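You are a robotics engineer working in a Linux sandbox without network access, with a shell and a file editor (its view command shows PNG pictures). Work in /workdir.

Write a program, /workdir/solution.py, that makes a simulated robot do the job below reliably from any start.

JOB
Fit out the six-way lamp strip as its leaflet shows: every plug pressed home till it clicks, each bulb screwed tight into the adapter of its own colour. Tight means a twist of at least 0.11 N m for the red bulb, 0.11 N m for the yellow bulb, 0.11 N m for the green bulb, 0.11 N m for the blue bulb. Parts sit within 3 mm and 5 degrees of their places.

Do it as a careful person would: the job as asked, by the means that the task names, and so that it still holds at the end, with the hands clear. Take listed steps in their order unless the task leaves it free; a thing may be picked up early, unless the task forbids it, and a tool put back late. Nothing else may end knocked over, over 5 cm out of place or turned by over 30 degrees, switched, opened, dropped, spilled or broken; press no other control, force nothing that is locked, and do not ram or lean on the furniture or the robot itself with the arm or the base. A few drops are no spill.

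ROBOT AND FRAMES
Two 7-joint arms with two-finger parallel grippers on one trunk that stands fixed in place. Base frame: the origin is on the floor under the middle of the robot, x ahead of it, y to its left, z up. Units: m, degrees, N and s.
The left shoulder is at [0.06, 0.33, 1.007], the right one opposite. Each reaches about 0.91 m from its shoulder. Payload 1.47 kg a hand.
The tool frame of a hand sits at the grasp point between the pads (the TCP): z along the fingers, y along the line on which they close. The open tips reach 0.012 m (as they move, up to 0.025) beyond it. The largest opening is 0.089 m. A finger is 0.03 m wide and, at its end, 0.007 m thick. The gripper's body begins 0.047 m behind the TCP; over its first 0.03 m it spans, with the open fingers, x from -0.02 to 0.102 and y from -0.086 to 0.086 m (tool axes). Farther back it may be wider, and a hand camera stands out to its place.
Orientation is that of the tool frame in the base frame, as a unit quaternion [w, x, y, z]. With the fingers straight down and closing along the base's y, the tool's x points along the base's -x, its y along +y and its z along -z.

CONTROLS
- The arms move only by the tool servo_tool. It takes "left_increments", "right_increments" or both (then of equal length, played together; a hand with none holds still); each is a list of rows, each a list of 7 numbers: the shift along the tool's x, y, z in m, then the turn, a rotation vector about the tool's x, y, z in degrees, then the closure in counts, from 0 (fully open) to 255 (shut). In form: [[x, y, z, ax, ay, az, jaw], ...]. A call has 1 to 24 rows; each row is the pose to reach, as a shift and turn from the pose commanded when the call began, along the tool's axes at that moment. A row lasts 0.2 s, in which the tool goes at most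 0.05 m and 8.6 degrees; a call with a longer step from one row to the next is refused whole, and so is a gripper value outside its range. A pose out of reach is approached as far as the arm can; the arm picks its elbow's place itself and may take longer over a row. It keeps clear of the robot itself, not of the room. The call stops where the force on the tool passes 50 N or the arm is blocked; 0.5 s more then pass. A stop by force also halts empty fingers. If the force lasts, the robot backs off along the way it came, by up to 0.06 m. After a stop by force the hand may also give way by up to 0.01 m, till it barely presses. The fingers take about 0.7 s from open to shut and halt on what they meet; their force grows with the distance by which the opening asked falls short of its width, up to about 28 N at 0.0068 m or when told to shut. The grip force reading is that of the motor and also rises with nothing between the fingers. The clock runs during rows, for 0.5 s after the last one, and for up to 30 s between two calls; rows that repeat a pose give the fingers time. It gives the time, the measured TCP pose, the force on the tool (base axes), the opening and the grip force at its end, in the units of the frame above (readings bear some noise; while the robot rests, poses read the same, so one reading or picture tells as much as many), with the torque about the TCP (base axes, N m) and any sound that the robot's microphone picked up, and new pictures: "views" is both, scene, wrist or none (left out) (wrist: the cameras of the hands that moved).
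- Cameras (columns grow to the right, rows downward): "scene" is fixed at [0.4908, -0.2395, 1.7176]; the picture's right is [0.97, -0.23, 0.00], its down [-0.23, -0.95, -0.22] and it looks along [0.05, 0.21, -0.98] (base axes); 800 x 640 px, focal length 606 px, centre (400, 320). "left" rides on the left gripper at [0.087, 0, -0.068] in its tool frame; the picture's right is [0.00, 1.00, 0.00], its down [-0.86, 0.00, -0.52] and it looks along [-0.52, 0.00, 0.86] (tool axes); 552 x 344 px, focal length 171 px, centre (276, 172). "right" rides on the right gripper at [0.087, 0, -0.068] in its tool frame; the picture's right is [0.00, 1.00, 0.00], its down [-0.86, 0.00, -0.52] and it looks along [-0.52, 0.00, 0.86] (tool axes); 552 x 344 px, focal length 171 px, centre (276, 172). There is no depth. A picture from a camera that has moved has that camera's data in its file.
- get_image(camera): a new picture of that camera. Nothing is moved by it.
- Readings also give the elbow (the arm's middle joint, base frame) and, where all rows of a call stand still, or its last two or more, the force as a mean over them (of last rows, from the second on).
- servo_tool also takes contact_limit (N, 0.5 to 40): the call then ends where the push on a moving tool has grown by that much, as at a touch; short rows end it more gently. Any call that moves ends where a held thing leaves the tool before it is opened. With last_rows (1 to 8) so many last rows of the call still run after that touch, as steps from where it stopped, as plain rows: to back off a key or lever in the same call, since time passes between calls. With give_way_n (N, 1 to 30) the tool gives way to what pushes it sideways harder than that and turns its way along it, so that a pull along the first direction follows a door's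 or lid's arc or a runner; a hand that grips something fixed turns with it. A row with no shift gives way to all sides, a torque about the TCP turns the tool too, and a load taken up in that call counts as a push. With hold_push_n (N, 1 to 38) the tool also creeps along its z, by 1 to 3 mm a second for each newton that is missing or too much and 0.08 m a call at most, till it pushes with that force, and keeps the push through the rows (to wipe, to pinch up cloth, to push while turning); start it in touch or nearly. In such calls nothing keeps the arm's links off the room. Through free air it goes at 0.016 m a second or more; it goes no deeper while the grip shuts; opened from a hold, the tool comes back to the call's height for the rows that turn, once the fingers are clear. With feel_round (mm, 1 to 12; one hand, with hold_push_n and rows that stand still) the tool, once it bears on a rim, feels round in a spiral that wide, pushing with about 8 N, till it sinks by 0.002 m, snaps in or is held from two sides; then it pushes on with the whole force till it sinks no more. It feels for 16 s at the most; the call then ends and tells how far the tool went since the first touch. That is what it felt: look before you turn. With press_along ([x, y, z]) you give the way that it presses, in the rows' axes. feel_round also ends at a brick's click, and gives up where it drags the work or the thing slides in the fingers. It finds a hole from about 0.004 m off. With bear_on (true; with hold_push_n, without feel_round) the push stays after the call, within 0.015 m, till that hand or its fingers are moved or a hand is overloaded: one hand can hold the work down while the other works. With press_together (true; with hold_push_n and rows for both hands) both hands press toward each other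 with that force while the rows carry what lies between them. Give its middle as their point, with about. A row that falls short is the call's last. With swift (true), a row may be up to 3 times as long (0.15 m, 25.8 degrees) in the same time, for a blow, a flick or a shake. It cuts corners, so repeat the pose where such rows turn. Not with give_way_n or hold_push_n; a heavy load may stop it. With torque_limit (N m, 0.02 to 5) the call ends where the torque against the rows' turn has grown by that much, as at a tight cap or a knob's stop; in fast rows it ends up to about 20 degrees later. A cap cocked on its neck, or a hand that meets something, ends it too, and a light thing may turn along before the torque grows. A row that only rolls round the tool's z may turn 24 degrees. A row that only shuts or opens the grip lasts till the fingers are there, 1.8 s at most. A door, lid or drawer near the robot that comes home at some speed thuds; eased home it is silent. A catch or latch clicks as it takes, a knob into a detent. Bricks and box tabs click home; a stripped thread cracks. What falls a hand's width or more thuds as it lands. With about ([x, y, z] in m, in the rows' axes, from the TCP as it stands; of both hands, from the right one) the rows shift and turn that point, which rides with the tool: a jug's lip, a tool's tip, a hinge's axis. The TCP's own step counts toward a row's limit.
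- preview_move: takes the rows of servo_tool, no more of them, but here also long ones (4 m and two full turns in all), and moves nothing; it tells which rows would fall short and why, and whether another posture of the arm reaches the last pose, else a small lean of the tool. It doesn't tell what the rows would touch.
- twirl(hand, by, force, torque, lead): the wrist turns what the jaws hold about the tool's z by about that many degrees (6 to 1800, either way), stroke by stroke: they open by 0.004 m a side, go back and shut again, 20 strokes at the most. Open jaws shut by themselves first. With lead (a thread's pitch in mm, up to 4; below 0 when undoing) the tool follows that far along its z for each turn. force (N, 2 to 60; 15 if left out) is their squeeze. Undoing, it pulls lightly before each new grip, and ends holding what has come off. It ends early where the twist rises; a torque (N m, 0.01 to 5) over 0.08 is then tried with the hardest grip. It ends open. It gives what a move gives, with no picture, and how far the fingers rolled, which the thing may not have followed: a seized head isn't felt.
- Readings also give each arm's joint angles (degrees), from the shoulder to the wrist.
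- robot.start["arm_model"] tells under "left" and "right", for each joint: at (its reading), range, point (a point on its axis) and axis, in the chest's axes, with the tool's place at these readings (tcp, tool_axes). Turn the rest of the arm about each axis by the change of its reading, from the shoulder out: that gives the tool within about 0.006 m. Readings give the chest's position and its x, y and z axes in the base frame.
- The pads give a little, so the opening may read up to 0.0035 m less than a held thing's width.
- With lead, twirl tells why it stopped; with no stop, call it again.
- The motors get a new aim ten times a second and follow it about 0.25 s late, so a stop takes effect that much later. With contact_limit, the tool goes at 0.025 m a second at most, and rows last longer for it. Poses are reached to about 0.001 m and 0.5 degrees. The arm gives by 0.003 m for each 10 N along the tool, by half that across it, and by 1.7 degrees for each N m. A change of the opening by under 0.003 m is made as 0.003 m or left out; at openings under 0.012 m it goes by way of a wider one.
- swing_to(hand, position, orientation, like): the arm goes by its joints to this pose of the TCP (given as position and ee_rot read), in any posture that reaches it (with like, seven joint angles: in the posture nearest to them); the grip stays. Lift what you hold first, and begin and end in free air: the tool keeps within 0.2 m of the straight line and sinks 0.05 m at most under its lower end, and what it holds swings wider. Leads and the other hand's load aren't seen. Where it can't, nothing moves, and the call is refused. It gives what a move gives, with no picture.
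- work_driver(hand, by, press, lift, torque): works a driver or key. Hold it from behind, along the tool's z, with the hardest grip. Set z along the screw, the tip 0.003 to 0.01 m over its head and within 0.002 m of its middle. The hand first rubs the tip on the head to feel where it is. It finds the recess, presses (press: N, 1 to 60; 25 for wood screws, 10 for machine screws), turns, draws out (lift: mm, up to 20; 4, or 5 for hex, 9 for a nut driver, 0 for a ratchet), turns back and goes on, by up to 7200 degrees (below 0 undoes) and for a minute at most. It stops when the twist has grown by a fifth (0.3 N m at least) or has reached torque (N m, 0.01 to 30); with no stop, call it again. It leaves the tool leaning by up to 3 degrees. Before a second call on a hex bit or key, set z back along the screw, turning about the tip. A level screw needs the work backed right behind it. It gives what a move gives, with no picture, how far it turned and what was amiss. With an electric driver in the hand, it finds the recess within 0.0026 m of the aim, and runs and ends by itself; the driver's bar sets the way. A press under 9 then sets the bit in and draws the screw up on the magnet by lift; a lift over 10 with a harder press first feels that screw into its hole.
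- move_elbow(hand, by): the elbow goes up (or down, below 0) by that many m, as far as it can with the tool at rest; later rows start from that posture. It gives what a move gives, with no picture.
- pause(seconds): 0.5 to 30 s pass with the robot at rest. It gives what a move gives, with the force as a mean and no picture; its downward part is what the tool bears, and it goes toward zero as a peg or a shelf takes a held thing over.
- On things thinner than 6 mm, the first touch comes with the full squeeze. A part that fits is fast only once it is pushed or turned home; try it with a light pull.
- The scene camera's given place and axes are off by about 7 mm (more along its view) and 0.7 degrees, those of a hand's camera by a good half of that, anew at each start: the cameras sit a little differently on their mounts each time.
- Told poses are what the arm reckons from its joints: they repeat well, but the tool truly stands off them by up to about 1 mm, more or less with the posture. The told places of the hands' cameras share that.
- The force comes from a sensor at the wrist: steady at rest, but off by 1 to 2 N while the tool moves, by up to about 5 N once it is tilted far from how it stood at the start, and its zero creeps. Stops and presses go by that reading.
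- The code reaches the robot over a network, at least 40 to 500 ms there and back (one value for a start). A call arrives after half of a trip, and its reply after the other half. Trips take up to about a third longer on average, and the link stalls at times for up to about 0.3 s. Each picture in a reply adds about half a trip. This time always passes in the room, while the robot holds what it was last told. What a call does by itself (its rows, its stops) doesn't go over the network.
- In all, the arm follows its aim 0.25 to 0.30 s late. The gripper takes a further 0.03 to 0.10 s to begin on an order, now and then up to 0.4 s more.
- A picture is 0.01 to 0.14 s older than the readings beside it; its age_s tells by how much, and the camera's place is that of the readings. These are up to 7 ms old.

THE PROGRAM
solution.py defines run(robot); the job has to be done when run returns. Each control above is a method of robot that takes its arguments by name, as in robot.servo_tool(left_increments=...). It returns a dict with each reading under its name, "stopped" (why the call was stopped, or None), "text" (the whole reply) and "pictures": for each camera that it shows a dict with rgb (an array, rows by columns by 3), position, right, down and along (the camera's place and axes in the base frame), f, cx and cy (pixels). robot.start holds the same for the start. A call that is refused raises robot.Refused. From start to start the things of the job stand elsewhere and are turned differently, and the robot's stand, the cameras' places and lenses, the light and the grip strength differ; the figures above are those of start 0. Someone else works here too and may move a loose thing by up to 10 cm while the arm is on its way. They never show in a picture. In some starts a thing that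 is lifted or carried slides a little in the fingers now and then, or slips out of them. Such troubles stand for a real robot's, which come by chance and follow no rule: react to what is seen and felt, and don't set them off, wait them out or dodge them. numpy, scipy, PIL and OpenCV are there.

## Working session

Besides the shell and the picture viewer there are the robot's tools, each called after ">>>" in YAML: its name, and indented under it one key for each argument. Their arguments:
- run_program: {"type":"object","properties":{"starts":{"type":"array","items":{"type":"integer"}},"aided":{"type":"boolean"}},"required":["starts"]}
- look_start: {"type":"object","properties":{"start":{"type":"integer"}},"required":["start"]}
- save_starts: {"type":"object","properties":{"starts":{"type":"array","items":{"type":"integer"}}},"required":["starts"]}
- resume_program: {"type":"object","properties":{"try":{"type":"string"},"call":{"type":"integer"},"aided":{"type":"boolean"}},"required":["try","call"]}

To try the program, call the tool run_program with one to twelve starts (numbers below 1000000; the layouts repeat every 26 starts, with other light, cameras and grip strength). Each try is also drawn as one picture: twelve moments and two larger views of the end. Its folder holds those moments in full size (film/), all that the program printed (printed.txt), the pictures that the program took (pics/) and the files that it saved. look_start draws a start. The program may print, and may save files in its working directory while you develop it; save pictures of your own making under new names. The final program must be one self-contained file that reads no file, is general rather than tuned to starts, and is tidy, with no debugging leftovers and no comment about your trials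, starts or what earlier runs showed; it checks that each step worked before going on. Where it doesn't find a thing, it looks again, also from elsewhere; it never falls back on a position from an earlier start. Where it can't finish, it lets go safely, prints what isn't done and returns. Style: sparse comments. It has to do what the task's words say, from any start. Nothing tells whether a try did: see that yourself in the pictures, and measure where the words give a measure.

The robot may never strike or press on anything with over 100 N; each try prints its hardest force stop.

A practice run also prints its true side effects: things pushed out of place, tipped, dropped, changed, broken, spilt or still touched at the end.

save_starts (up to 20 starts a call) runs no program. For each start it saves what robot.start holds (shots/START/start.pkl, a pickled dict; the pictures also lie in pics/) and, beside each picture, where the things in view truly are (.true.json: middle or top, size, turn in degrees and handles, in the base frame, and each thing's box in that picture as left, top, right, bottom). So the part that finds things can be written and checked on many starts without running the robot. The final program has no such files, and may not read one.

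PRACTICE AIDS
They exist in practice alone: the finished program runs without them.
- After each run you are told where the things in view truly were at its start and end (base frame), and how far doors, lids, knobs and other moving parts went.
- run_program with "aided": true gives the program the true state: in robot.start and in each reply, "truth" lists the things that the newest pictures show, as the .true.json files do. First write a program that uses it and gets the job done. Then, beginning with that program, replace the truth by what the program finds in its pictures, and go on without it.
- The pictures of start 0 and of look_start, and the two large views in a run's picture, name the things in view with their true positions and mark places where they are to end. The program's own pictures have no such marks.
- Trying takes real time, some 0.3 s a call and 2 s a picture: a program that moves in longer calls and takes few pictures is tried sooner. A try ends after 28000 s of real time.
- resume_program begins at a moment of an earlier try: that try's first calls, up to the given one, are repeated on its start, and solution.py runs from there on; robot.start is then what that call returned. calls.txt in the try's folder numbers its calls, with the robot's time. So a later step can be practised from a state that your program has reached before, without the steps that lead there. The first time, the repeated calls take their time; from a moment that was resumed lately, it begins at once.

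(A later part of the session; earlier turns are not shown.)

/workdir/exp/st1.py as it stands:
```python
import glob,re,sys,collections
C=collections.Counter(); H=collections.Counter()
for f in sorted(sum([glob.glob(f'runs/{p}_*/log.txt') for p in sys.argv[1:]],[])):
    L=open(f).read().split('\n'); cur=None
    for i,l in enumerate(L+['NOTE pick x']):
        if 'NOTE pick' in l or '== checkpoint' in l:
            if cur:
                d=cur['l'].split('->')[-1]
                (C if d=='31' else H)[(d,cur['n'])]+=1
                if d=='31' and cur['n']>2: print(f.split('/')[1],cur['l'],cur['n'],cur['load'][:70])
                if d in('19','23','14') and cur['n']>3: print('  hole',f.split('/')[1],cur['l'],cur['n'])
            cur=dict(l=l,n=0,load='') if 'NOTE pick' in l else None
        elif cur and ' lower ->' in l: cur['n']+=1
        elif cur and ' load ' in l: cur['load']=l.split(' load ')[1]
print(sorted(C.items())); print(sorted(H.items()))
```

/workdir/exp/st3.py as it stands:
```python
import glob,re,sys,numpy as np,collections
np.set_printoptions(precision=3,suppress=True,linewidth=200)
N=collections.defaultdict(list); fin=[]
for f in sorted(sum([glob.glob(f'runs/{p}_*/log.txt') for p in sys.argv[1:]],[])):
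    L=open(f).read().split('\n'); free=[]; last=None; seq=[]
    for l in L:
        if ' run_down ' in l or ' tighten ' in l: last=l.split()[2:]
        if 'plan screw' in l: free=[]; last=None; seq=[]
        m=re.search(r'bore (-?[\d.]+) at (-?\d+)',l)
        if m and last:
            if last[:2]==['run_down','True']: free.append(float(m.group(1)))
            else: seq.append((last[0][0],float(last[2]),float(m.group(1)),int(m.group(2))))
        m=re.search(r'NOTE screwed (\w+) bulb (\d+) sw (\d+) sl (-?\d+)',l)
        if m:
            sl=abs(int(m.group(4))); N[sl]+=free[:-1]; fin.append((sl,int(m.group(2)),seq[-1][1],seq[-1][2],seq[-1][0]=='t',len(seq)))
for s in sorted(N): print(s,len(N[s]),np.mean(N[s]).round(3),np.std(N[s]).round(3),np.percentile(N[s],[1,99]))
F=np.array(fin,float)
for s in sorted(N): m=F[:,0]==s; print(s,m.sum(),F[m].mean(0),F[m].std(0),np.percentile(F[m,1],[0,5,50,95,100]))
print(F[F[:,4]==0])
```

>>> run_program:
  starts: [241,242,243,244,245,246,247,248,249,250,251,252]

```text
start 241: the program ran to its end; ended at 1342 s after 668 calls; force stops 0; side effects: none; picture: runs/054_start241/film.png
truly, at the start (base frame, m): dome night light middle [0.468, 0.171, 0.754], turned 45.0 degrees; dome night light middle [0.53, 0.095, 0.754], turned -173.0 degrees; red bulb adapter middle [0.349, -0.011, 0.75], turned 94.0 degrees; yellow bulb adapter middle [0.537, -0.117, 0.777], turned -125.0 degrees; green bulb adapter middle [0.607, -0.003, 0.75], turned -134.0 degrees; blue bulb adapter middle [0.695, -0.21, 0.75], turned -119.0 degrees; red bulb middle [0.614, -0.255, 0.749], turned 136.0 degrees; yellow bulb middle [0.437, -0.109, 0.749], turned -67.0 degrees; green bulb middle [0.284, 0.099, 0.747], turned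 139.0 degrees; blue bulb middle [0.753, -0.126, 0.749], turned -85.0 degrees; lamp strip leaflet middle [0.731, 0.204, 0.863], turned -45.0 degrees; stand post middle [0.75, -0.255, 0.8], turned -45.0 degrees; stopper rod middle [0.791, -0.214, 0.806], turned -45.0 degrees
truly, at the end (base frame, m): dome night light middle [0.701, 0.028, 0.781], turned 180.0 degrees; dome night light middle [0.565, 0.163, 0.781], turned 180.0 degrees; red bulb adapter middle [0.52, 0.209, 0.785], turned 180.0 degrees; yellow bulb adapter middle [0.61, 0.118, 0.785], turned -180.0 degrees; green bulb adapter middle [0.656, 0.073, 0.785], turned 0.0 degrees; blue bulb adapter middle [0.746, -0.018, 0.785], turned 180.0 degrees; red bulb middle [0.52, 0.208, 0.841], turned -35.0 degrees; yellow bulb middle [0.609, 0.119, 0.841], turned -175.0 degrees; green bulb middle [0.656, 0.072, 0.841], turned -105.0 degrees; blue bulb middle [0.745, -0.018, 0.841], turned -175.0 degrees
the yellow bulb is not where it was
The lamp strip is fitted out.

start 242: the program ran to its end; ended at 1881 s after 854 calls; force stops 0; side effects: none; picture: runs/054_start242/film.png
truly, at the start (base frame, m): dome night light middle [0.231, 0.109, 0.754], turned 101.0 degrees; dome night light middle [0.411, 0.208, 0.754], turned -57.0 degrees; red bulb adapter middle [0.293, 0.042, 0.75], turned 122.0 degrees; yellow bulb adapter middle [0.669, -0.063, 0.751], turned -133.0 degrees; green bulb adapter middle [0.656, -0.154, 0.75], turned 20.0 degrees; blue bulb adapter middle [0.513, -0.175, 0.75], turned 110.0 degrees; red bulb middle [0.449, -0.135, 0.749], turned -126.0 degrees; yellow bulb middle [0.438, 0.093, 0.772], turned -45.0 degrees; green bulb middle [0.542, 0.077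, 0.749], turned -141.0 degrees; blue bulb middle [0.389, -0.05, 0.749], turned -53.0 degrees; stand post middle [0.714, -0.219, 0.8], turned -45.0 degrees; lamp strip leaflet middle [0.759, 0.225, 0.863], turned -44.0 degrees; stopper rod middle [0.755, -0.178, 0.806], turned -45.0 degrees
truly, at the end (base frame, m): dome night light middle [0.666, 0.063, 0.781], turned -180.0 degrees; dome night light middle [0.53, 0.199, 0.781], turned -180.0 degrees; red bulb adapter middle [0.485, 0.244, 0.785], turned 180.0 degrees; yellow bulb adapter middle [0.576, 0.154, 0.785], turned 0.0 degrees; green bulb adapter middle [0.621, 0.108, 0.785], turned 0.0 degrees; blue bulb adapter middle [0.711, 0.018, 0.785], turned 0.0 degrees; red bulb middle [0.485, 0.244, 0.841], turned -115.0 degrees; yellow bulb middle [0.576, 0.154, 0.841], turned -20.0 degrees; green bulb middle [0.622, 0.109, 0.841], turned -107.0 degrees; blue bulb middle [0.71, 0.018, 0.841], turned -109.0 degrees
the red adapter slipped from the fingers
the pins of the red adapter do not find their holes
no way to bring the red adapter to its place
no way to bring the red adapter to its place
no way to bring the red adapter to its place
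the pins of the red adapter do not find their holes
the arm was held up: stopped (left hand): the held thing left the tool; the commanded pose is now the measured one
the red bulb is not where it was
the red bulb is not where it was
The lamp strip is fitted out.

start 243: the program ran to its end; ended at 1276 s after 629 calls; force stops 0; side effects: none; picture: runs/054_start243/film.png
truly, at the start (base frame, m): dome night light middle [0.356, -0.242, 0.754], turned 149.0 degrees; dome night light middle [0.538, -0.037, 0.755], turned -79.0 degrees; red bulb adapter middle [0.316, 0.221, 0.75], turned 112.0 degrees; yellow bulb adapter middle [0.542, 0.154, 0.752], turned -91.0 degrees; green bulb adapter middle [0.526, -0.13, 0.75], turned 168.0 degrees; blue bulb adapter middle [0.34, -0.153, 0.75], turned -99.0 degrees; red bulb middle [0.342, 0.029, 0.749], turned -87.0 degrees; yellow bulb middle [0.463, 0.253, 0.749], turned 8.0 degrees; green bulb middle [0.354, 0.149, 0.768], turned 173.0 degrees; blue bulb middle [0.481, -0.223, 0.749], turned 140.0 degrees; stopper rod middle [0.508, -0.31, 0.806], turned -90.0 degrees; stand post middle [0.45, -0.31, 0.8], turned -90.0 degrees; bean hopper middle [0.58, -0.31, 0.778], turned -90.0 degrees; spacer sleeve middle [0.385, -0.395, 0.745], turned -90.0 degrees; clamp knob middle [0.38, -0.485, 0.741], turned -90.0 degrees; swing arm middle [0.46, -0.488, 0.741], turned -96.0 degrees
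truly, at the end (base frame, m): dome night light middle [0.615, -0.076, 0.781], turned -45.0 degrees; dome night light middle [0.615, 0.116, 0.781], turned -45.0 degrees; red bulb adapter middle [0.615, 0.18, 0.785], turned 135.0 degrees; yellow bulb adapter middle [0.615, 0.052, 0.785], turned -45.0 degrees; green bulb adapter middle [0.615, -0.012, 0.785], turned 135.0 degrees; blue bulb adapter middle [0.615, -0.14, 0.785], turned 135.0 degrees; red bulb middle [0.615, 0.18, 0.841], turned 2.0 degrees; yellow bulb middle [0.615, 0.053, 0.841], turned -159.0 degrees; green bulb middle [0.614, -0.012, 0.841], turned -178.0 degrees; blue bulb middle [0.614, -0.139, 0.841], turned -135.0 degrees
the red bulb is not where it was
the yellow bulb is not where it was
The lamp strip is fitted out.

start 244: the program ran to its end; ended at 1408 s after 606 calls; force stops 0; side effects: none; picture: runs/054_start244/film.png
truly, at the start (base frame, m): dome night light middle [0.523, -0.288, 0.754], turned -72.0 degrees; dome night light middle [0.548, -0.011, 0.753], turned -143.0 degrees; red bulb adapter middle [0.442, 0.089, 0.75], turned -129.0 degrees; yellow bulb adapter middle [0.716, -0.156, 0.75], turned 130.0 degrees; green bulb adapter middle [0.444, -0.171, 0.751], turned 30.0 degrees; blue bulb adapter middle [0.673, -0.346, 0.75], turned -49.0 degrees; red bulb middle [0.704, -0.259, 0.749], turned 129.0 degrees; yellow bulb middle [0.296, -0.038, 0.749], turned -34.0 degrees; green bulb middle [0.389, -0.114, 0.749], turned -12.0 degrees; blue bulb middle [0.669, -0.116, 0.75], turned -123.0 degrees; stand post middle [0.75, -0.325, 0.8], turned -45.0 degrees; lamp strip leaflet middle [0.79, 0.087, 0.863], turned -47.0 degrees; stopper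 rod middle [0.791, -0.284, 0.806], turned -45.0 degrees
truly, at the end (base frame, m): dome night light middle [0.565, 0.093, 0.781], turned -180.0 degrees; dome night light middle [0.701, -0.043, 0.781], turned 180.0 degrees; red bulb adapter middle [0.521, 0.138, 0.785], turned 180.0 degrees; yellow bulb adapter middle [0.611, 0.047, 0.785], turned 180.0 degrees; green bulb adapter middle [0.656, 0.002, 0.785], turned 180.0 degrees; blue bulb adapter middle [0.747, -0.089, 0.785], turned 180.0 degrees; red bulb middle [0.521, 0.138, 0.841], turned 173.0 degrees; yellow bulb middle [0.611, 0.047, 0.841], turned -61.0 degrees; green bulb middle [0.656, 0.002, 0.841], turned -88.0 degrees; blue bulb middle [0.747, -0.089, 0.841], turned -142.0 degrees
The lamp strip is fitted out.

start 245: the program ran to its end; ended at 1481 s after 697 calls; force stops 0; side effects: none; picture: runs/054_start245/film.png
truly, at the start (base frame, m): dome night light middle [0.341, -0.027, 0.754], turned 149.0 degrees; dome night light middle [0.398, 0.18, 0.753], turned -97.0 degrees; red bulb adapter middle [0.356, 0.062, 0.777], turned -45.0 degrees; yellow bulb adapter middle [0.602, 0.032, 0.754], turned -113.0 degrees; green bulb adapter middle [0.425, -0.11, 0.75], turned 174.0 degrees; blue bulb adapter middle [0.749, -0.097, 0.756], turned -161.0 degrees; red bulb middle [0.663, -0.054, 0.749], turned -119.0 degrees; yellow bulb middle [0.493, 0.131, 0.749], turned 96.0 degrees; green bulb middle [0.538, -0.214, 0.749], turned -117.0 degrees; blue bulb middle [0.594, -0.27, 0.749], turned -143.0 degrees; lamp strip leaflet middle [0.74, 0.21, 0.863], turned -47.0 degrees; stand post middle [0.75, -0.255, 0.8], turned -45.0 degrees
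truly, at the end (base frame, m): dome night light middle [0.701, 0.028, 0.781], turned -180.0 degrees; dome night light middle [0.565, 0.163, 0.781], turned -180.0 degrees; red bulb adapter middle [0.521, 0.209, 0.785], turned 0.0 degrees; yellow bulb adapter middle [0.611, 0.118, 0.785], turned 180.0 degrees; green bulb adapter middle [0.656, 0.073, 0.785], turned 180.0 degrees; blue bulb adapter middle [0.747, -0.018, 0.785], turned 180.0 degrees; red bulb middle [0.521, 0.209, 0.841], turned -79.0 degrees; yellow bulb middle [0.611, 0.118, 0.841], turned 178.0 degrees; green bulb middle [0.656, 0.073, 0.841], turned -124.0 degrees; blue bulb middle [0.747, -0.018, 0.841], turned -79.0 degrees
the blue bulb does not get tight
The lamp strip is fitted out.

start 246: the program ran to its end; ended at 1389 s after 705 calls; force stops 0; side effects: none; picture: runs/054_start246/film.png
truly, at the start (base frame, m): dome night light middle [0.705, -0.208, 0.754], turned -94.0 degrees; dome night light middle [0.312, 0.015, 0.753], turned 20.0 degrees; red bulb adapter middle [0.518, 0.097, 0.75], turned -62.0 degrees; yellow bulb adapter middle [0.462, -0.114, 0.75], turned 47.0 degrees; green bulb adapter middle [0.658, -0.288, 0.75], turned -74.0 degrees; blue bulb adapter middle [0.528, -0.193, 0.751], turned -158.0 degrees; red bulb middle [0.727, -0.08, 0.752], turned 102.0 degrees; yellow bulb middle [0.473, 0.057, 0.772], turned -45.0 degrees; green bulb middle [0.376, -0.052, 0.752], turned 121.0 degrees; blue bulb middle [0.592, 0.036, 0.749], turned -16.0 degrees; stand post middle [0.75, -0.255, 0.8], turned -45.0 degrees
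truly, at the end (base frame, m): dome night light middle [0.701, 0.028, 0.781], turned 180.0 degrees; dome night light middle [0.566, 0.163, 0.781], turned 180.0 degrees; red bulb adapter middle [0.52, 0.209, 0.785], turned 0.0 degrees; yellow bulb adapter middle [0.611, 0.118, 0.785], turned 180.0 degrees; green bulb adapter middle [0.656, 0.073, 0.785], turned 180.0 degrees; blue bulb adapter middle [0.747, -0.018, 0.785], turned 0.0 degrees; red bulb middle [0.519, 0.208, 0.841], turned -124.0 degrees; yellow bulb middle [0.611, 0.118, 0.841], turned -22.0 degrees; green bulb middle [0.655, 0.073, 0.841], turned -109.0 degrees; blue bulb middle [0.747, -0.017, 0.841], turned -131.0 degrees
the blue bulb does not get tight
The lamp strip is fitted out.

start 247: the program ran to its end; ended at 1354 s after 636 calls; force stops 0; side effects: none; picture: runs/054_start247/film.png
truly, at the start (base frame, m): dome night light middle [0.324, -0.008, 0.754], turned -148.0 degrees; dome night light middle [0.344, 0.208, 0.753], turned -31.0 degrees; red bulb adapter middle [0.282, 0.155, 0.751], turned 143.0 degrees; yellow bulb adapter middle [0.284, 0.044, 0.75], turned 3.0 degrees; green bulb adapter middle [0.642, -0.178, 0.75], turned -141.0 degrees; blue bulb adapter middle [0.464, -0.129, 0.75], turned -61.0 degrees; red bulb middle [0.618, 0.027, 0.752], turned -163.0 degrees; yellow bulb middle [0.51, 0.092, 0.749], turned 142.0 degrees; green bulb middle [0.538, -0.246, 0.747], turned -90.0 degrees; blue bulb middle [0.684, -0.101, 0.749], turned -72.0 degrees; lamp strip leaflet middle [0.731, 0.258, 0.863], turned -45.0 degrees; stand post middle [0.714, -0.219, 0.8], turned -45.0 degrees; stopper rod middle [0.755, -0.178, 0.806], turned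 -45.0 degrees
truly, at the end (base frame, m): dome night light middle [0.53, 0.199, 0.781], turned -180.0 degrees; dome night light middle [0.666, 0.063, 0.781], turned 180.0 degrees; red bulb adapter middle [0.485, 0.244, 0.785], turned 0.0 degrees; yellow bulb adapter middle [0.575, 0.154, 0.785], turned 0.0 degrees; green bulb adapter middle [0.62, 0.108, 0.785], turned 0.0 degrees; blue bulb adapter middle [0.711, 0.018, 0.785], turned 180.0 degrees; red bulb middle [0.485, 0.244, 0.841], turned -159.0 degrees; yellow bulb middle [0.575, 0.154, 0.841], turned 168.0 degrees; green bulb middle [0.62, 0.109, 0.841], turned -40.0 degrees; blue bulb middle [0.71, 0.018, 0.841], turned -100.0 degrees
the yellow bulb is not where it was
The lamp strip is fitted out.

start 248: the program ran to its end; ended at 1434 s after 678 calls; force stops 0; side effects: none; picture: runs/054_start248/film.png
truly, at the start (base frame, m): dome night light middle [0.341, -0.033, 0.754], turned -126.0 degrees; dome night light middle [0.524, 0.1, 0.753], turned 50.0 degrees; red bulb adapter middle [0.302, 0.041, 0.75], turned 139.0 degrees; yellow bulb adapter middle [0.698, -0.095, 0.75], turned -126.0 degrees; green bulb adapter middle [0.7, -0.182, 0.75], turned 21.0 degrees; blue bulb adapter middle [0.59, -0.063, 0.777], turned -97.0 degrees; red bulb middle [0.422, -0.092, 0.749], turned 137.0 degrees; yellow bulb middle [0.595, 0.034, 0.749], turned -38.0 degrees; green bulb middle [0.459, 0.146, 0.749], turned -134.0 degrees; blue bulb middle [0.628, -0.239, 0.749], turned -165.0 degrees; lamp strip leaflet middle [0.75, 0.194, 0.863], turned -42.0 degrees; stand post middle [0.75, -0.255, 0.8], turned -45.0 degrees; stopper rod middle [0.791, -0.214, 0.806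], turned -45.0 degrees
truly, at the end (base frame, m): dome night light middle [0.565, 0.163, 0.781], turned -180.0 degrees; dome night light middle [0.701, 0.028, 0.781], turned -180.0 degrees; red bulb adapter middle [0.52, 0.209, 0.785], turned 180.0 degrees; yellow bulb adapter middle [0.61, 0.118, 0.785], turned 0.0 degrees; green bulb adapter middle [0.656, 0.073, 0.785], turned 180.0 degrees; blue bulb adapter middle [0.746, -0.018, 0.785], turned 0.0 degrees; red bulb middle [0.519, 0.209, 0.841], turned -23.0 degrees; yellow bulb middle [0.609, 0.119, 0.841], turned -84.0 degrees; green bulb middle [0.655, 0.073, 0.841], turned -156.0 degrees; blue bulb middle [0.745, -0.017, 0.841], turned 177.0 degrees
The lamp strip is fitted out.

start 249: the program ran to its end; ended at 1329 s after 610 calls; force stops 0; side effects: none; picture: runs/054_start249/film.png
truly, at the start (base frame, m): dome night light middle [0.6, -0.225, 0.753], turned 176.0 degrees; dome night light middle [0.577, 0.187, 0.754], turned -170.0 degrees; red bulb adapter middle [0.415, 0.209, 0.75], turned 171.0 degrees; yellow bulb adapter middle [0.59, 0.067, 0.75], turned 159.0 degrees; green bulb adapter middle [0.585, -0.097, 0.75], turned 161.0 degrees; blue bulb adapter middle [0.423, -0.26, 0.75], turned -16.0 degrees; red bulb middle [0.379, -0.063, 0.749], turned 61.0 degrees; yellow bulb middle [0.394, 0.042, 0.749], turned 26.0 degrees; green bulb middle [0.388, 0.129, 0.749], turned 107.0 degrees; blue bulb middle [0.519, -0.274, 0.749], turned 131.0 degrees; stand post middle [0.5, -0.36, 0.8], turned -90.0 degrees; stopper rod middle [0.558, -0.36, 0.806], turned -90.0 degrees; bean hopper middle [0.63, -0.36, 0.778], turned -90.0 degrees; spacer sleeve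 middle [0.435, -0.445, 0.745], turned -90.0 degrees
truly, at the end (base frame, m): dome night light middle [0.665, 0.066, 0.781], turned 135.0 degrees; dome night light middle [0.665, -0.126, 0.781], turned -45.0 degrees; red bulb adapter middle [0.665, 0.13, 0.785], turned -45.0 degrees; yellow bulb adapter middle [0.665, 0.002, 0.785], turned 135.0 degrees; green bulb adapter middle [0.666, -0.062, 0.785], turned -45.0 degrees; blue bulb adapter middle [0.666, -0.191, 0.785], turned 135.0 degrees; red bulb middle [0.665, 0.13, 0.841], turned 170.0 degrees; yellow bulb middle [0.665, 0.002, 0.841], turned 104.0 degrees; green bulb middle [0.666, -0.063, 0.841], turned -145.0 degrees; blue bulb middle [0.666, -0.191, 0.841], turned -102.0 degrees
The lamp strip is fitted out.

start 250: the program ran to its end; ended at 1447 s after 650 calls; force stops 0; side effects: none; picture: runs/054_start250/film.png
truly, at the start (base frame, m): dome night light middle [0.221, -0.192, 0.754], turned 106.0 degrees; dome night light middle [0.447, -0.245, 0.753], turned 16.0 degrees; red bulb adapter middle [0.226, -0.295, 0.75], turned 82.0 degrees; yellow bulb adapter middle [0.425, -0.391, 0.75], turned -179.0 degrees; green bulb adapter middle [0.239, -0.62, 0.75], turned 55.0 degrees; blue bulb adapter middle [0.346, -0.686, 0.75], turned -168.0 degrees; red bulb middle [0.231, -0.428, 0.749], turned 79.0 degrees; yellow bulb middle [0.441, -0.509, 0.749], turned -63.0 degrees; green bulb middle [0.426, -0.581, 0.749], turned 180.0 degrees; blue bulb middle [0.375, -0.516, 0.772], turned -90.0 degrees; stand post middle [0.35, -0.76, 0.8], turned -90.0 degrees; spacer sleeve middle [0.285, -0.845, 0.745], turned -90.0 degrees; stopper rod middle [0.408, -0.76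, 0.806], turned -90.0 degrees; clamp knob middle [0.28, -0.935, 0.741], turned -90.0 degrees
truly, at the end (base frame, m): dome night light middle [0.515, -0.526, 0.781], turned 135.0 degrees; dome night light middle [0.515, -0.335, 0.781], turned 135.0 degrees; red bulb adapter middle [0.515, -0.27, 0.785], turned -45.0 degrees; yellow bulb adapter middle [0.515, -0.399, 0.785], turned -45.0 degrees; green bulb adapter middle [0.515, -0.462, 0.785], turned 135.0 degrees; blue bulb adapter middle [0.515, -0.59, 0.785], turned 135.0 degrees; red bulb middle [0.514, -0.27, 0.841], turned -59.0 degrees; yellow bulb middle [0.515, -0.399, 0.841], turned -62.0 degrees; green bulb middle [0.515, -0.461, 0.841], turned 170.0 degrees; blue bulb middle [0.515, -0.59, 0.841], turned -83.0 degrees; stand post middle [0.35, -0.76, 0.8], turned -90.0 degrees
the green bulb is not where it was
the yellow bulb slipped from the fingers
The lamp strip is fitted out.

start 251: the program ran to its end; ended at 1631 s after 821 calls; force stops 0; side effects: none; picture: runs/054_start251/film.png
truly, at the start (base frame, m): dome night light middle [0.575, 0.04, 0.753], turned -80.0 degrees; dome night light middle [0.408, -0.08, 0.753], turned 174.0 degrees; red bulb adapter middle [0.279, 0.053, 0.75], turned 131.0 degrees; yellow bulb adapter middle [0.703, -0.093, 0.75], turned -152.0 degrees; green bulb adapter middle [0.647, -0.282, 0.75], turned -60.0 degrees; blue bulb adapter middle [0.688, -0.169, 0.75], turned 43.0 degrees; red bulb middle [0.506, -0.182, 0.749], turned 102.0 degrees; yellow bulb middle [0.504, 0.13, 0.752], turned 70.0 degrees; green bulb middle [0.347, -0.008, 0.749], turned 171.0 degrees; blue bulb middle [0.595, -0.064, 0.772], turned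 -45.0 degrees; stand post middle [0.75, -0.255, 0.8], turned -45.0 degrees; stopper rod middle [0.791, -0.214, 0.806], turned -45.0 degrees; lamp strip leaflet middle [0.752, 0.232, 0.863], turned -44.0 degrees; spacer sleeve middle [0.764, -0.361, 0.745], turned -45.0 degrees; bean hopper middle [0.841, -0.163, 0.778], turned -45.0 degrees
truly, at the end (base frame, m): dome night light middle [0.565, 0.163, 0.781], turned -180.0 degrees; dome night light middle [0.701, 0.028, 0.781], turned 180.0 degrees; red bulb adapter middle [0.52, 0.209, 0.785], turned -180.0 degrees; yellow bulb adapter middle [0.61, 0.118, 0.785], turned 0.0 degrees; green bulb adapter middle [0.656, 0.073, 0.785], turned 180.0 degrees; blue bulb adapter middle [0.746, -0.018, 0.785], turned 180.0 degrees; red bulb middle [0.519, 0.209, 0.841], turned -71.0 degrees; yellow bulb middle [0.61, 0.119, 0.841], turned -95.0 degrees; green bulb middle [0.655, 0.073, 0.841], turned -132.0 degrees; blue bulb middle [0.745, -0.018, 0.841], turned -44.0 degrees
the arm was held up: stopped (left hand): the held thing left the tool; the commanded pose is now the measured one
the pins of the yellow adapter do not find their holes
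The lamp strip is fitted out.

start 252: the program ran to its end; ended at 1467 s after 736 calls; force stops 0; side effects: none; picture: runs/054_start252/film.png
truly, at the start (base frame, m): dome night light middle [0.497, 0.202, 0.754], turned 150.0 degrees; dome night light middle [0.425, 0.259, 0.754], turned -112.0 degrees; red bulb adapter middle [0.397, -0.005, 0.75], turned 135.0 degrees; yellow bulb adapter middle [0.684, 0.007, 0.75], turned 109.0 degrees; green bulb adapter middle [0.706, -0.136, 0.75], turned -89.0 degrees; blue bulb adapter middle [0.605, -0.148, 0.777], turned -163.0 degrees; red bulb middle [0.462, -0.079, 0.749], turned 110.0 degrees; yellow bulb middle [0.547, 0.15, 0.749], turned -176.0 degrees; green bulb middle [0.612, 0.063, 0.749], turned -65.0 degrees; blue bulb middle [0.729, -0.066, 0.749], turned -148.0 degrees; stand post middle [0.75, -0.184, 0.8], turned -45.0 degrees; stopper rod middle [0.791, -0.143, 0.806], turned -45.0 degrees; lamp strip leaflet middle [0.755, 0.256, 0.863], turned -45.0 degrees; spacer sleeve middle [0.764, -0.29, 0.745], turned -45.0 degrees
truly, at the end (base frame, m): dome night light middle [0.565, 0.234, 0.781], turned -180.0 degrees; dome night light middle [0.701, 0.098, 0.781], turned 180.0 degrees; red bulb adapter middle [0.52, 0.279, 0.785], turned -180.0 degrees; yellow bulb adapter middle [0.61, 0.189, 0.785], turned 180.0 degrees; green bulb adapter middle [0.655, 0.144, 0.785], turned 0.0 degrees; blue bulb adapter middle [0.747, 0.053, 0.785], turned 180.0 degrees; red bulb middle [0.52, 0.28, 0.841], turned -133.0 degrees; yellow bulb middle [0.61, 0.189, 0.841], turned -70.0 degrees; green bulb middle [0.655, 0.144, 0.841], turned -122.0 degrees; blue bulb middle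 [0.747, 0.053, 0.841], turned 164.0 degrees
the blue bulb does not get tight
The lamp strip is fitted out.
```

```bash
cd /workdir && cp tmp/final_v1.py solution.py; grep -E "red adapter|SETBACK|REFUSED" runs/054_start242/log.txt | grep -v "no clear way\| review \| plan " | awk '$1>=130 && $1<=480' | sed 's/red adapter/RA/; s/  */ /g' | awk '{k=$3 $4 $5 $6 $7 $8; if($3!="found"||l!="found")print; l=$3}' | cut -c1-125 | head -70; python3 exp/st1.py 054
```

```text
172 384 found RA [292.7 43.9 751.2] tilt 89
172 384 inspect RA [292.7 44. 751.3] tilt 89
172 384 NOTE pick RA left cost 2.41 sl58 d2 op49 ->19
180 402 load [-6.9 -0.2 23.3] [ 48.6 0. -30.3] RA [293.3 44.6 796.2] tilt 90
183 408 load [-6.7 -0.1 23.7] [ 47.3 0. -32.3] RA [381.4 38.5 805.8] tilt 2
186 415 NOTE pick RA left cost 0.74 sl0 d11 op53 ->31
195 432 SETBACK the RA slipped from the fingers
199 439 found RA [386.9 37.6 775.6] tilt 1
260 599 inspect RA [387.2 36.7 775.7] tilt 0
260 599 NOTE pick RA left cost 1.02 sl0 d2 op53 ->31
268 618 load [ 0.2 0. 21.2] [ 0.1 -0. -57.3] RA [387.9 37.3 821.9] tilt 0
272 622 load [ 0.2 0. 21.2] [ 0.1 -0. -57.3] RA [484.8 244.7 825.9] tilt 0
307 712 SETBACK the pins of the RA do not find their holes
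311 717 load [-0.8 -0. 26.5] [ 0.3 -0. -57.3] RA [382.7 37.8 801.2] tilt 0
317 728 found RA [381.4 36.3 775.6] tilt 1
377 859 NOTE pick RA right cost 5.02 sl-50 d10 op53 ->14
389 885 load [1.3 0.2 9.4] [-37.8 -0. -43.1] RA [383.2 35.2 822.9] tilt 9
389 885 SETBACK no way to bring the RA to its place
391 889 load [1.3 0.2 9.4] [-37.8 -0. -43.1] RA [381.4 36.2 805.7] tilt 0
397 900 found RA [376.3 40. 775.6] tilt 1
402 917 inspect RA [376.7 39.2 775.7] tilt 0
402 917 NOTE pick RA right cost 5.27 sl-50 d10 op53 ->14
414 943 load [ 0.2 0.1 11.1] [-37.7 -0. -43.1] RA [378. 38.9 823. ] tilt 9
414 943 SETBACK no way to bring the RA to its place
416 947 load [ 0.2 0.1 11.1] [-37.7 -0. -43.1] RA [381.4 36.4 805.2] tilt 0
424 962 found RA [381. 37.1 775.6] tilt 1
424 962 NOTE pick RA right cost 6.08 sl-50 d7 op53 ->14
433 986 load [-0. -0. 16.7] [-43.8 -0. -37. ] RA [382.2 38.4 821.4] tilt 0
437 992 load [ 1.7 0. 14.1] [-37.1 -0. -43.7] RA [603.1 -85.7 799.6] tilt 81
437 992 SETBACK no way to bring the RA to its place
441 999 load [ 1.7 0. 14.1] [-37.1 -0. -43.7] RA [559.2 -28.1 805.4] tilt 0
455 1020 found RA [562.4 -23.5 775.6] tilt 1
455 1020 NOTE pick RA left cost 1.73 sl0 d7 op53 ->31
464 1043 load [-0.1 0. 17.6] [ -0.1 0. -57.3] RA [562.2 -22.6 821.9] tilt 1
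468 1049 load [-0.1 0. 17.6] [ -0.1 0. -57.3] RA [484.8 245.1 825.7] tilt 0
  hole 054_start242 21 62 NOTE pick red bulb left cost 4.13 sl82 d6 op53 ->23 4
054_start242 260 599 NOTE pick red adapter left cost 1.02 sl0 d2 op53 ->31 7 [ 0.2  0.  21.2] [  0.1  -0.  -57.3] red adapter [484.8 244.7 825.9] t
054_start242 455 1020 NOTE pick red adapter left cost 1.73 sl0 d7 op53 ->31 7 [-0.1  0.  17.6] [ -0.1   0.  -57.3] red adapter [484.8 245.1 825.7] t
  hole 054_start243 34 87 NOTE pick night light left cost 1.91 sl74 d6 op59 ->19 4
054_start247 268 571 NOTE pick red adapter left cost 1.18 sl0 d3 op53 ->31 3 [ 0.1  0.  21.1] [  0.   -0.  -57.3] red adapter [483.4 243.2 825.1] t
054_start248 288 610 NOTE pick yellow adapter left cost 1.09 sl0 d11 op53 ->31 4 [ 0.3  0.  13.8] [ -0.   -0.  -57.3] yellow adapter [608.6 120.  824.6
  hole 054_start250 15 40 NOTE pick red bulb right cost 2.68 sl58 d7 op57 ->23 6
054_start250 124 267 NOTE pick night light right cost 2.05 sl-24 d2 op59 ->31 3 [ 2.   0.  20.9] [-23.3   0.  -52.3] night light [ 514.5 -525.3  821.3
054_start250 332 701 NOTE pick blue adapter right cost 1.66 sl-12 d3 op53 ->31 3 [ 1.4  0.  21. ] [-12.  -0. -56.] blue adapter [ 514.3 -589.5  825.8] 
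054_start251 147 304 NOTE pick green adapter left cost 1.24 sl0 d10 op53 ->31 3 [-0.2  0.  14. ] [  0.2   0.  -57.3] green adapter [653.6  73.6 824.7]
054_start251 360 742 NOTE pick yellow adapter left cost 1.25 sl0 d10 op53 ->31 7 [ 0.1  0.  13.3] [ -0.2   0.  -57.3] yellow adapter [609.5 119.3 824.7
[(('31', 0), 4), (('31', 1), 66), (('31', 2), 1), (('31', 3), 4), (('31', 4), 1), (('31', 7), 3)]
[(('14', 0), 4), (('14', 1), 91), (('19', 0), 2), (('19', 1), 70), (('19', 3), 3), (('19', 4), 1), (('23', 1), 3), (('23', 3), 2), (('23', 4), 1), (('23', 6), 1)]
```

```bash
cd /workdir && for k in 245 246 252; do echo "## $k"; n=$(grep "screwed green" runs/054_start$k/log.txt | cut -d' ' -f1); grep -E "^[0-9]+ [0-9]+ +(NOTE )?(bore|run_down|tighten|plan screw|SETBACK|screwed)" runs/054_start$k/log.txt | awk -v n=$n '$1>n' | sed -E 's/^[0-9]+ [0-9]+ +//; s/run_down False/R!/; s/run_down True/R/; s/tighten False/t-/; s/tighten True/T+/; s/(NOTE )?bore/b/; s/ at /@/; s/0\./\./g' | cut -c1-70 | tr '\n' ';'; echo; done; python3 exp/st3.py 054; grep -h -B0 "run_down False" runs/054_start24[1-49]/log.txt | awk '{printf "%s ", $5}'
```

```text
## 245
plan screw 45 blue bulb left cost 1.68 slant 36 roll 0 open 52 .7s;b .001@-0;R! .013;b -.028@-6;t- .003;b -.004@-7;R! -.021;b -.031@-3;t- .026;b .023@-7;R! -.024;b -.014@-10;t- .008;b .017@-7;R! -.044;b -.046@6;t- .020;b .028@-7;R! -.029;b -.017@-3;t- .011;b .011@-7;R! -.036;b -.034@-27;t- -.010;b -.004@-7;R! -.032;b -.030@-38;t- .012;b .011@-7;R! -.009;b -.004@-1;t- .010;b .020@-7;R -.027;b .020@45;SETBACK the blue bulb does not get tight;plan screw 45 blue bulb right cost 2.78 slant 36 roll -0 open 52 1.2s;b -.022@-0;R! .108;b .128@-7;T+ .156;b .141@-41;NOTE screwed blue bulb 712 sw 45 sl 36 [ .1  .5 -.4];
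## 246
plan screw 45 blue bulb left cost 1.67 slant 36 roll 0 open 52 .7s;b .015@-0;R! -.017;b -.027@-30;t- .014;b .002@-7;R! -.018;b -.029@11;t- .037;b .038@-7;R! .008;b .021@-10;t- .017;b .010@-7;R -.011;b -.002@45;R! .003;b .003@-28;t- -.014;b -.027@-7;R! -.050;b -.042@-34;t- .011;b .006@-7;R! .022;b .014@-41;t- .030;b .037@-7;R! -.043;b -.041@-27;t- .009;b .009@-7;R! -.067;b -.051@6;t- .016;b .022@-7;SETBACK the blue bulb does not get tight;plan screw 45 blue bulb right cost 2.19 slant 36 roll -0 open 52 .5s;b -.001@-0;R .003;b .036@45;R! -.190;b -.165@-26;T+ .183;b .183@-42;NOTE screwed blue bulb 711 sw 45 sl 36 [ .8 -.5 -1.1];
## 252
plan screw 45 blue bulb right cost 1.89 slant 36 roll 0 open 52 .7s;b .000@-0;R! -.028;b -.028@10;t- .002;b .008@-7;R! -.040;b -.033@-22;t- .030;b .026@-7;R! -.059;b -.055@-9;t- .023;b .014@-7;R! -.044;b -.052@-5;t- .011;b .016@-7;R! -.027;b -.024@-14;t- .031;b .023@-7;R! -.026;b -.019@-22;t- .036;b .022@-7;R! -.012;b -.019@-14;t- .001;b .006@-7;R! .022;b -.001@2;t- .023;b .018@-7;R! -.024;b -.023@-10;SETBACK the blue bulb does not get tight;plan screw 30 blue bulb left cost 2.25 slant 24 roll -0 open 52 .5s;b -.010@-0;R .041;b .023@30;R! -.086;b -.081@-17;T+ .161;b .164@-20;NOTE screwed blue bulb 708 sw 30 sl 24 [-2.   .7 -.8];
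0 135 0.018 0.009 [-0.006  0.033]
12 24 0.017 0.011 [-0.004  0.036]
24 18 0.021 0.014 [-0.001  0.05 ]
36 1 0.032 0.0 [0.032 0.032]
0 36 [  0.    710.694   0.162   0.161   1.      2.   ] [0.    1.697 0.009 0.009 0.    0.   ] [707.   707.75 711.   713.   714.  ]
12 5 [ 12.   711.4    0.16   0.16   1.     2.  ] [0.    0.8   0.008 0.012 0.    0.   ] [710.  710.2 712.  712.  712. ]
24 4 [ 24.    709.75    0.157   0.154   1.      2.   ] [0.    1.09  0.004 0.011 0.    0.   ] [708.   708.3  710.   710.85 711.  ]
36 3 [ 36.    709.      0.17    0.163   1.      4.333] [0.    3.559 0.011 0.017 0.    3.3  ] [704.  704.7 711.  711.9 712. ]
[]
-0.082  -0.070  -0.085  -0.142  -0.088  -0.090  -0.099  -0.100  -0.067  -0.080  -0.105  -0.107  -0.090  -0.080  -0.077  -0.138  -0.081  -0.086  -0.097  -0.097 
```

```bash
cd /workdir && grep -n "pins_known" src/*.py exp/dev.py exp/t21.py exp/off.py 2>/dev/null | cut -c1-170; sed -n '/^def along/,/^def /p' src/a_geom.py; sed -n '/^class Part/,/^class Bench/p' src/b_solids.py; sed -n '/^class Body/,$p' src/b_solids.py; grep -n -A4 "^def same_place" src/*.py; sed -n '/^def fit_load/,/^def /p' src/d_parts.py; cat seq.sh
```

```text
src/b_solids.py:113:        self.inspected = self.pins_known = self.stuck = False
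src/h_cell.py:217:            part.inspected = part.pins_known = False
src/h_cell.py:218:        if keyed or part.pins_known:
src/h_cell.py:219:            pose, part.pins_known = along(pose.p, pose.z, (keyed[0] if keyed else before).R[:, 0]), True
src/h_cell.py:282:            part.pose, part.pins_known = pin_turn(self.views, part, self.scenery(part))[0], True
src/i_handling.py:246:        part.pins_known = False
src/j_job.py:43:        ways += [(0, socket_goal, plug_in)] if part.pins_known else [(1, *rest), (5, socket_goal, plug_in)]
exp/dev.py:39:def state(c): return dict(bench=c.bench,mounts=c.mounts,parts=[(p.pose,p.tries,p in c.fitted) for p in c.parts],gauged=[v.camera for v in c.gauge_views],han
exp/dev.py:61:    for p,f in zip(c.parts,st.get('flags',[])): p.inspected,p.pins_known,p.rests=f
exp/t21.py:7:        c.recognise(c.gauge_views,c.parts); report(k,c); pickle.dump([(plain(p.pose),p.pins_known) for p in c.parts],open(f,'wb'))
exp/t21.py:8:    for p,(pose,kn) in zip(c.parts,pickle.load(open(f,'rb'))): p.pose,p.pins_known=unplain(pose),kn
exp/t21.py:28:            p=pl.part; hd=hold(pl).split(); p.rests+=a is lay_down; p.pins_known|=not p.upright; nm=''.join(w[0] for w in p.name.split())
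def along(p, axis, side=EX):
    """The pose at p whose z is the axis and whose x is nearest to side."""
    z = unit(axis)
    if abs(unit(side) @ z) > 0.99:
        side = np.cross(z, EY if abs(z[1]) < 0.7 else EX)
    x = unit(side - (side @ z) * z)
    return Pose(p, np.c_[x, np.cross(z, x), z])
class Part:
    """A part of the kit. Its pose has z from foot to top and, for a plug, x from pin to pin."""

    def __init__(self, kind, colour, pose=None, sockets=()):
        self.kind, self.colour, self.shape, self.pose, self.sockets = kind, colour, SHAPES[kind], pose, sockets
        self.name = kind if kind == "night light" else f"{colour} {kind}"
        self.size, self.extent = 0.06, np.full(3, 0.052)
        self.score, self.tries, self.rests, self.turned = 0.0, 0, 0, 0.0
        self.inspected = self.pins_known = self.stuck = False

    def moved(self, pose):
        return Part(self.kind, self.colour, pose)

    @property
    def centre(self):
        return self.pose.at(self.shape.grip * EZ)

    @property
    def tip(self):
        return self.pose.at(self.shape.foot * EZ)

    @property
    def upright(self):
        return self.pose.z[2] > 0.9

    @property
    def endwise(self):
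        """For a part posed in the tool frame: whether the jaws close on its ends."""
        return abs(self.pose.z[1]) > 0.7

    @property
    def stem_hidden(self):
        """For a part posed in the tool frame: whether it is a bulb whose globe and the fingers screen its stem."""
        return self.kind == "bulb" and self.pose.z[0] > 0.3

    @property
    def span(self):
        """For a part posed in the tool frame: where along y the two pads meet it."""
        if not self.endwise:
            return self.centre[1] + np.array([-1, 1]) * self.shape.radius
        y = self.pose.at(self.shape.ends)[:, 1]
        return np.array([y.min(), y.max()])

    @property
    def width(self):
        return float(np.round(np.ptp(self.span), 4))

    def mouth(self, turned=0):
        """Where a bulb stands in this adapter once its thread has been turned that far."""
        return self.pose @ Pose((self.shape.top - THREAD_DEPTH - THREAD_LEAD * turned / 360) * EZ)

    def distance(self, points):
        return self.shape.distance(self.pose.local(points))

    def pin_boxes(self):
        corner = np.array([0.0105, 0.0105, 0])
        return [Box(self.pose, -corner - PIN_LENGTH * EZ, corner)] if self.shape.pins else []


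def tip_reach(gap):
    return 0.012 - 0.042 + np.sqrt(0.055 ** 2 - (0.0355 - (0.0888 - gap) / 2) ** 2)


def gripper_boxes(tool, gap, with_camera=True):
    g, tip = gap / 2 / MM, tip_reach(gap) / MM
    spans = [((-26, -54, -90), (26, 54, -45)), ((-36, -52, -155), (36, 52, -90)),
             ((-59, -26, -121), (-33, 26, -81)), ((-38, -57, -186), (38, 38, -155))]
    spans += [((36, -6, -130), (72, 6, -92)), ((70, -15, -100), (105, 15, -48))] * with_camera
    fingers = [((-15.5, g, tip - 45), (15.5, g + 8, tip)), ((-9, g + 8, tip - 45), (9, g + 15.5, tip - 12)),
               ((-11, g, tip - 58), (11, g + 21, tip - 38)), ((-11, g - 8, tip - 68), (11, g + 35, tip - 52)),
               ((-7, 40, -80), (7, 60 + 0.6 * g, tip - 64))]
    spans += [(np.multiply(a, [1, s, 1]), np.multiply(b, [1, s, 1])) for s in (-1, 1) for a, b in fingers]
    return [Box(tool, np.multiply(a, MM), np.multiply(b, MM)) for a, b in spans]


def clearance(points, padding, solids, most):
    """For each row of padded points, the distance to the nearest solid, up to most."""
    flat = points.reshape(-1, 3)
    x, y, z = np.ascontiguousarray(flat.T)
    reach = most + np.max(padding)
    distance, low, high = np.full(len(flat), reach), flat.min(0), flat.max(0)
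    for solid in solids:
        a, b = solid.centre - solid.extent - reach, solid.centre + solid.extent + reach
        if (a < high).all() and (b > low).all():
            near = np.flatnonzero((z < b[2]) & (x > a[0]) & (x < b[0]) & (y > a[1]) & (y < b[1]))
            distance[near] = np.minimum(distance[near], solid.distance(flat[near]))
    return np.minimum((distance.reshape(points.shape[:-1]) - padding).min(-1), most)


def shortfall(room, wanted):
    return np.maximum(1 - room / wanted, 0) ** 2


class Body:
    """Points on a gripper, and on what it holds, in the tool frame."""

    def __init__(self, gap, load=None, fine=False):
        boxes = gripper_boxes(Pose(np.zeros(3)), gap)
        tips = [box.centre[2] > -0.025 for box in boxes]
        skins = [box.skin(0.007 if tip and fine else 0.02) for box, tip in zip(boxes, tips)]
        pads = [0 if tip else 3 * MM for tip in tips]
        if load:
            skins.append(load.pose.at(load.shape.points[::2, ::6].reshape(-1, 3)))
            skins += [box.skin(0.02) for box in load.pin_boxes()]
        self.points = np.concatenate(skins)
        self.padding = np.concatenate([np.full(len(s), pad) for s, pad in zip(skins, pads + [0, 0])])

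    def room(self, p, R, solids, most):
        return clearance(self.points @ np.transpose(R, (0, 2, 1)) + np.asarray(p)[:, None], self.padding, solids, most)


@lru_cache
def gripper(gap, fine=True):
    return Body(gap, fine=fine)


class Bench:
class Body:
    """Points on a gripper, and on what it holds, in the tool frame."""

    def __init__(self, gap, load=None, fine=False):
        boxes = gripper_boxes(Pose(np.zeros(3)), gap)
        tips = [box.centre[2] > -0.025 for box in boxes]
        skins = [box.skin(0.007 if tip and fine else 0.02) for box, tip in zip(boxes, tips)]
        pads = [0 if tip else 3 * MM for tip in tips]
        if load:
            skins.append(load.pose.at(load.shape.points[::2, ::6].reshape(-1, 3)))
            skins += [box.skin(0.02) for box in load.pin_boxes()]
        self.points = np.concatenate(skins)
        self.padding = np.concatenate([np.full(len(s), pad) for s, pad in zip(skins, pads + [0, 0])])

    def room(self, p, R, solids, most):
        return clearance(self.points @ np.transpose(R, (0, 2, 1)) + np.asarray(p)[:, None], self.padding, solids, most)


@lru_cache
def gripper(gap, fine=True):
    return Body(gap, fine=fine)


class Bench:
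    """The fixed things, placed by the rack and the strip."""

    def __init__(self, rack, strip):
        self.rack, self.strip = rack, strip

    @property
    def table(self):
        return self.rack.p[2] - RACK_HEIGHT

    def fixtures(self):
        rack, strip = RACK_HALF, STRIP_HALF
        return [Box(self.rack, np.r_[-rack, -RACK_HEIGHT], np.r_[rack, 0]),
                Box(self.strip, np.r_[-strip, -STRIP_HEIGHT], np.r_[strip, 0])]

    def surroundings(self):
        """Table, the strip's board, the leaflets, the wall and the next kit, each with room to spare."""
        table = self.rack @ Pose(-RACK_HEIGHT * EZ)
        spans = [((-700, -500, -300), (900, 600, 0)), ((-226, 134, 0), (226, 226, 6.5)),
                 ((-900, 410, 0), (900, 700, 900)), ((297, -18, 0), (363, 192, 26)), ((317, 2, 0), (343, 87, 139)),
                 ((300, 115, 0), (360, 175, 94)), ((398, -75, 0), (900, 230, 60))]
        leaning = table @ Pose([0, 0.222, 0], turn(EX, -24))
        return ([Box(table, np.multiply(a, MM), np.multiply(b, MM)) for a, b in spans]
                + [Box(leaning, np.array([-0.25, 0, 0]), np.array([0.9, 0.15, 0.3]))])

    def burial(self, points):
        """How deep the deepest of the points lies within the table, the rack or the strip."""
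        depth = self.table - points[:, 2]
        for box, frame, wells, radius in zip(self.fixtures(), (self.rack, self.strip), (HOLES, SOCKETS),
                                             (HOLE_RADIUS, SOCKET_RADIUS)):
            beside = np.linalg.norm(frame.local(points)[:, None, :2] - wells[:, :2], axis=2).min(1) - radius
            depth = np.maximum(depth, np.minimum(-box.distance(points), beside))
        return depth.max()

    def edges(self):
        """Rims of holes and sockets: points, tangents, the way from dark to bright, and on which fixture."""
        rims = []
        pins = [s + k * PIN_SPREAD * heading(SOCKET_TURN) - SOCKET_DEPTH * EZ for s in SOCKETS for k in (-1, 1)]
        for frame, which, centres, radius, count in ((self.rack, 0, HOLES, HOLE_RADIUS, 20),
                                                     (self.strip, 1, SOCKETS, SOCKET_RADIUS, 24),
                                                     (self.strip, 1, pins, PIN_HOLE_RADIUS, 6)):
            out = heading(np.arange(count) * 360 / count)
            rims += [(frame.at(c + radius * out), out @ frame.R.T, np.full(count, which)) for c in centres]
        out = np.array([EX, -EX] + 3 * [EY] + 3 * [-EY])
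        spots = out * np.r_[SLOT_HALF, 0] + np.outer([0, 0, -8, 0, 8, -8, 0, 8], EX) * MM
        rims += [(self.rack.at(c + spots), out @ self.rack.R.T, np.zeros(8, int)) for c in SLOTS]
        points, out, which = (np.concatenate(a) for a in zip(*rims))
        return points, np.cross(EZ, out), out, which
src/d_parts.py:143:def same_place(first, second):
src/d_parts.py-144-    return np.linalg.norm(first.p - second.p) < 0.006 and first.z @ second.z > 0.98
src/d_parts.py-145-
src/d_parts.py-146-
src/d_parts.py-147-def clash(first, second):
def fit_load(view, load):
    """A held part as the picture shows it, in the tool frame. It may have slid or swivelled between the pads."""
    tool = view.drift @ view.tool
    bulb = load.kind == "bulb"
    wobble, by_colour, lead = (0.03, 1, 0.1) if bulb else (0.004, 0.5, 0.15)
    swivels = np.zeros(1) if load.stem_hidden else np.arange(-84, 85, 12)

    def shifted(x, z, by):
        pose = about(load.centre, EY, by) @ load.pose
        return load.moved(tool @ pose.shifted(np.array([x, 0, z])))

    def judge(guess):
        return by_colour * max(likeness(view, guess)[0], 0) - 5 * np.linalg.norm(tool.local(guess.centre) - load.centre)

    def fit(guess, swivel=0.02 if load.stem_hidden else 0.08):
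        spread = [0.003, 0.0003, 0.003, wobble, swivel, wobble]
        found = fit_part([view], guess, spread, (), (8, 6, 4, 3, 2, 1.5), tool.R)
        # A bulb's globe matches at any swivel, so there it is the number of matched edges that tells.
        found.rank = judge(found) + ((found.score - 0.4) * found.edges / 70 if bulb else found.score)
        return found

    best = fit(shifted(0, 0, 0), 0.02)
    if best.score < 0.55 or bulb:
        slides = [0] if best.score > 0.55 else np.arange(-0.024, 0.025, 0.006)
        pad = tool.at(grid([-0.012, 0, 0.012], [view.gap / 2], tip_reach(view.gap) - np.arange(0, 0.03, 0.006)))
        guesses = [shifted(*change) for change in grid(slides, slides, swivels)]
        guesses = sorted((g for g in guesses if g.distance(pad).min() < 0.002), key=judge)[-6:]
        if bulb and not load.stem_hidden:
            middle = fit(guesses[-1]).centre if guesses else best.centre
            guesses = [shifted(*(tool.local(middle) - load.centre)[[0, 2]], by) for by in range(-80, 81, 8)]
        other = max(map(fit, [best, *guesses]), key=lambda found: found.rank)
        best = other if other.rank > best.rank + lead else best
    best.pose = tool.inverse() @ best.pose
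    return best


def in_sight(view, part, solids):
#!/bin/bash
export PYTHONPATH=$PYTHONPATH:exp OMP_NUM_THREADS=1 OPENBLAS_NUM_THREADS=1
A=(); B=(); i=0; for k in "$@"; do if (( i++ % 2 )); then B+=($k); else A+=($k); fi; done
python3 exp/t21.py "${A[@]}" > tmp/f1.txt 2>&1 & python3 exp/t21.py "${B[@]}" > tmp/f2.txt 2>&1; wait
cat tmp/f1.txt tmp/f2.txt | grep -E "s$|Error|File" | sort -n | sed -E 's/ [a-z]+:(P|S[0-9]+)[lr][0-2]//g; s/ [a-z]+:U[lr][0-3]//g'
```

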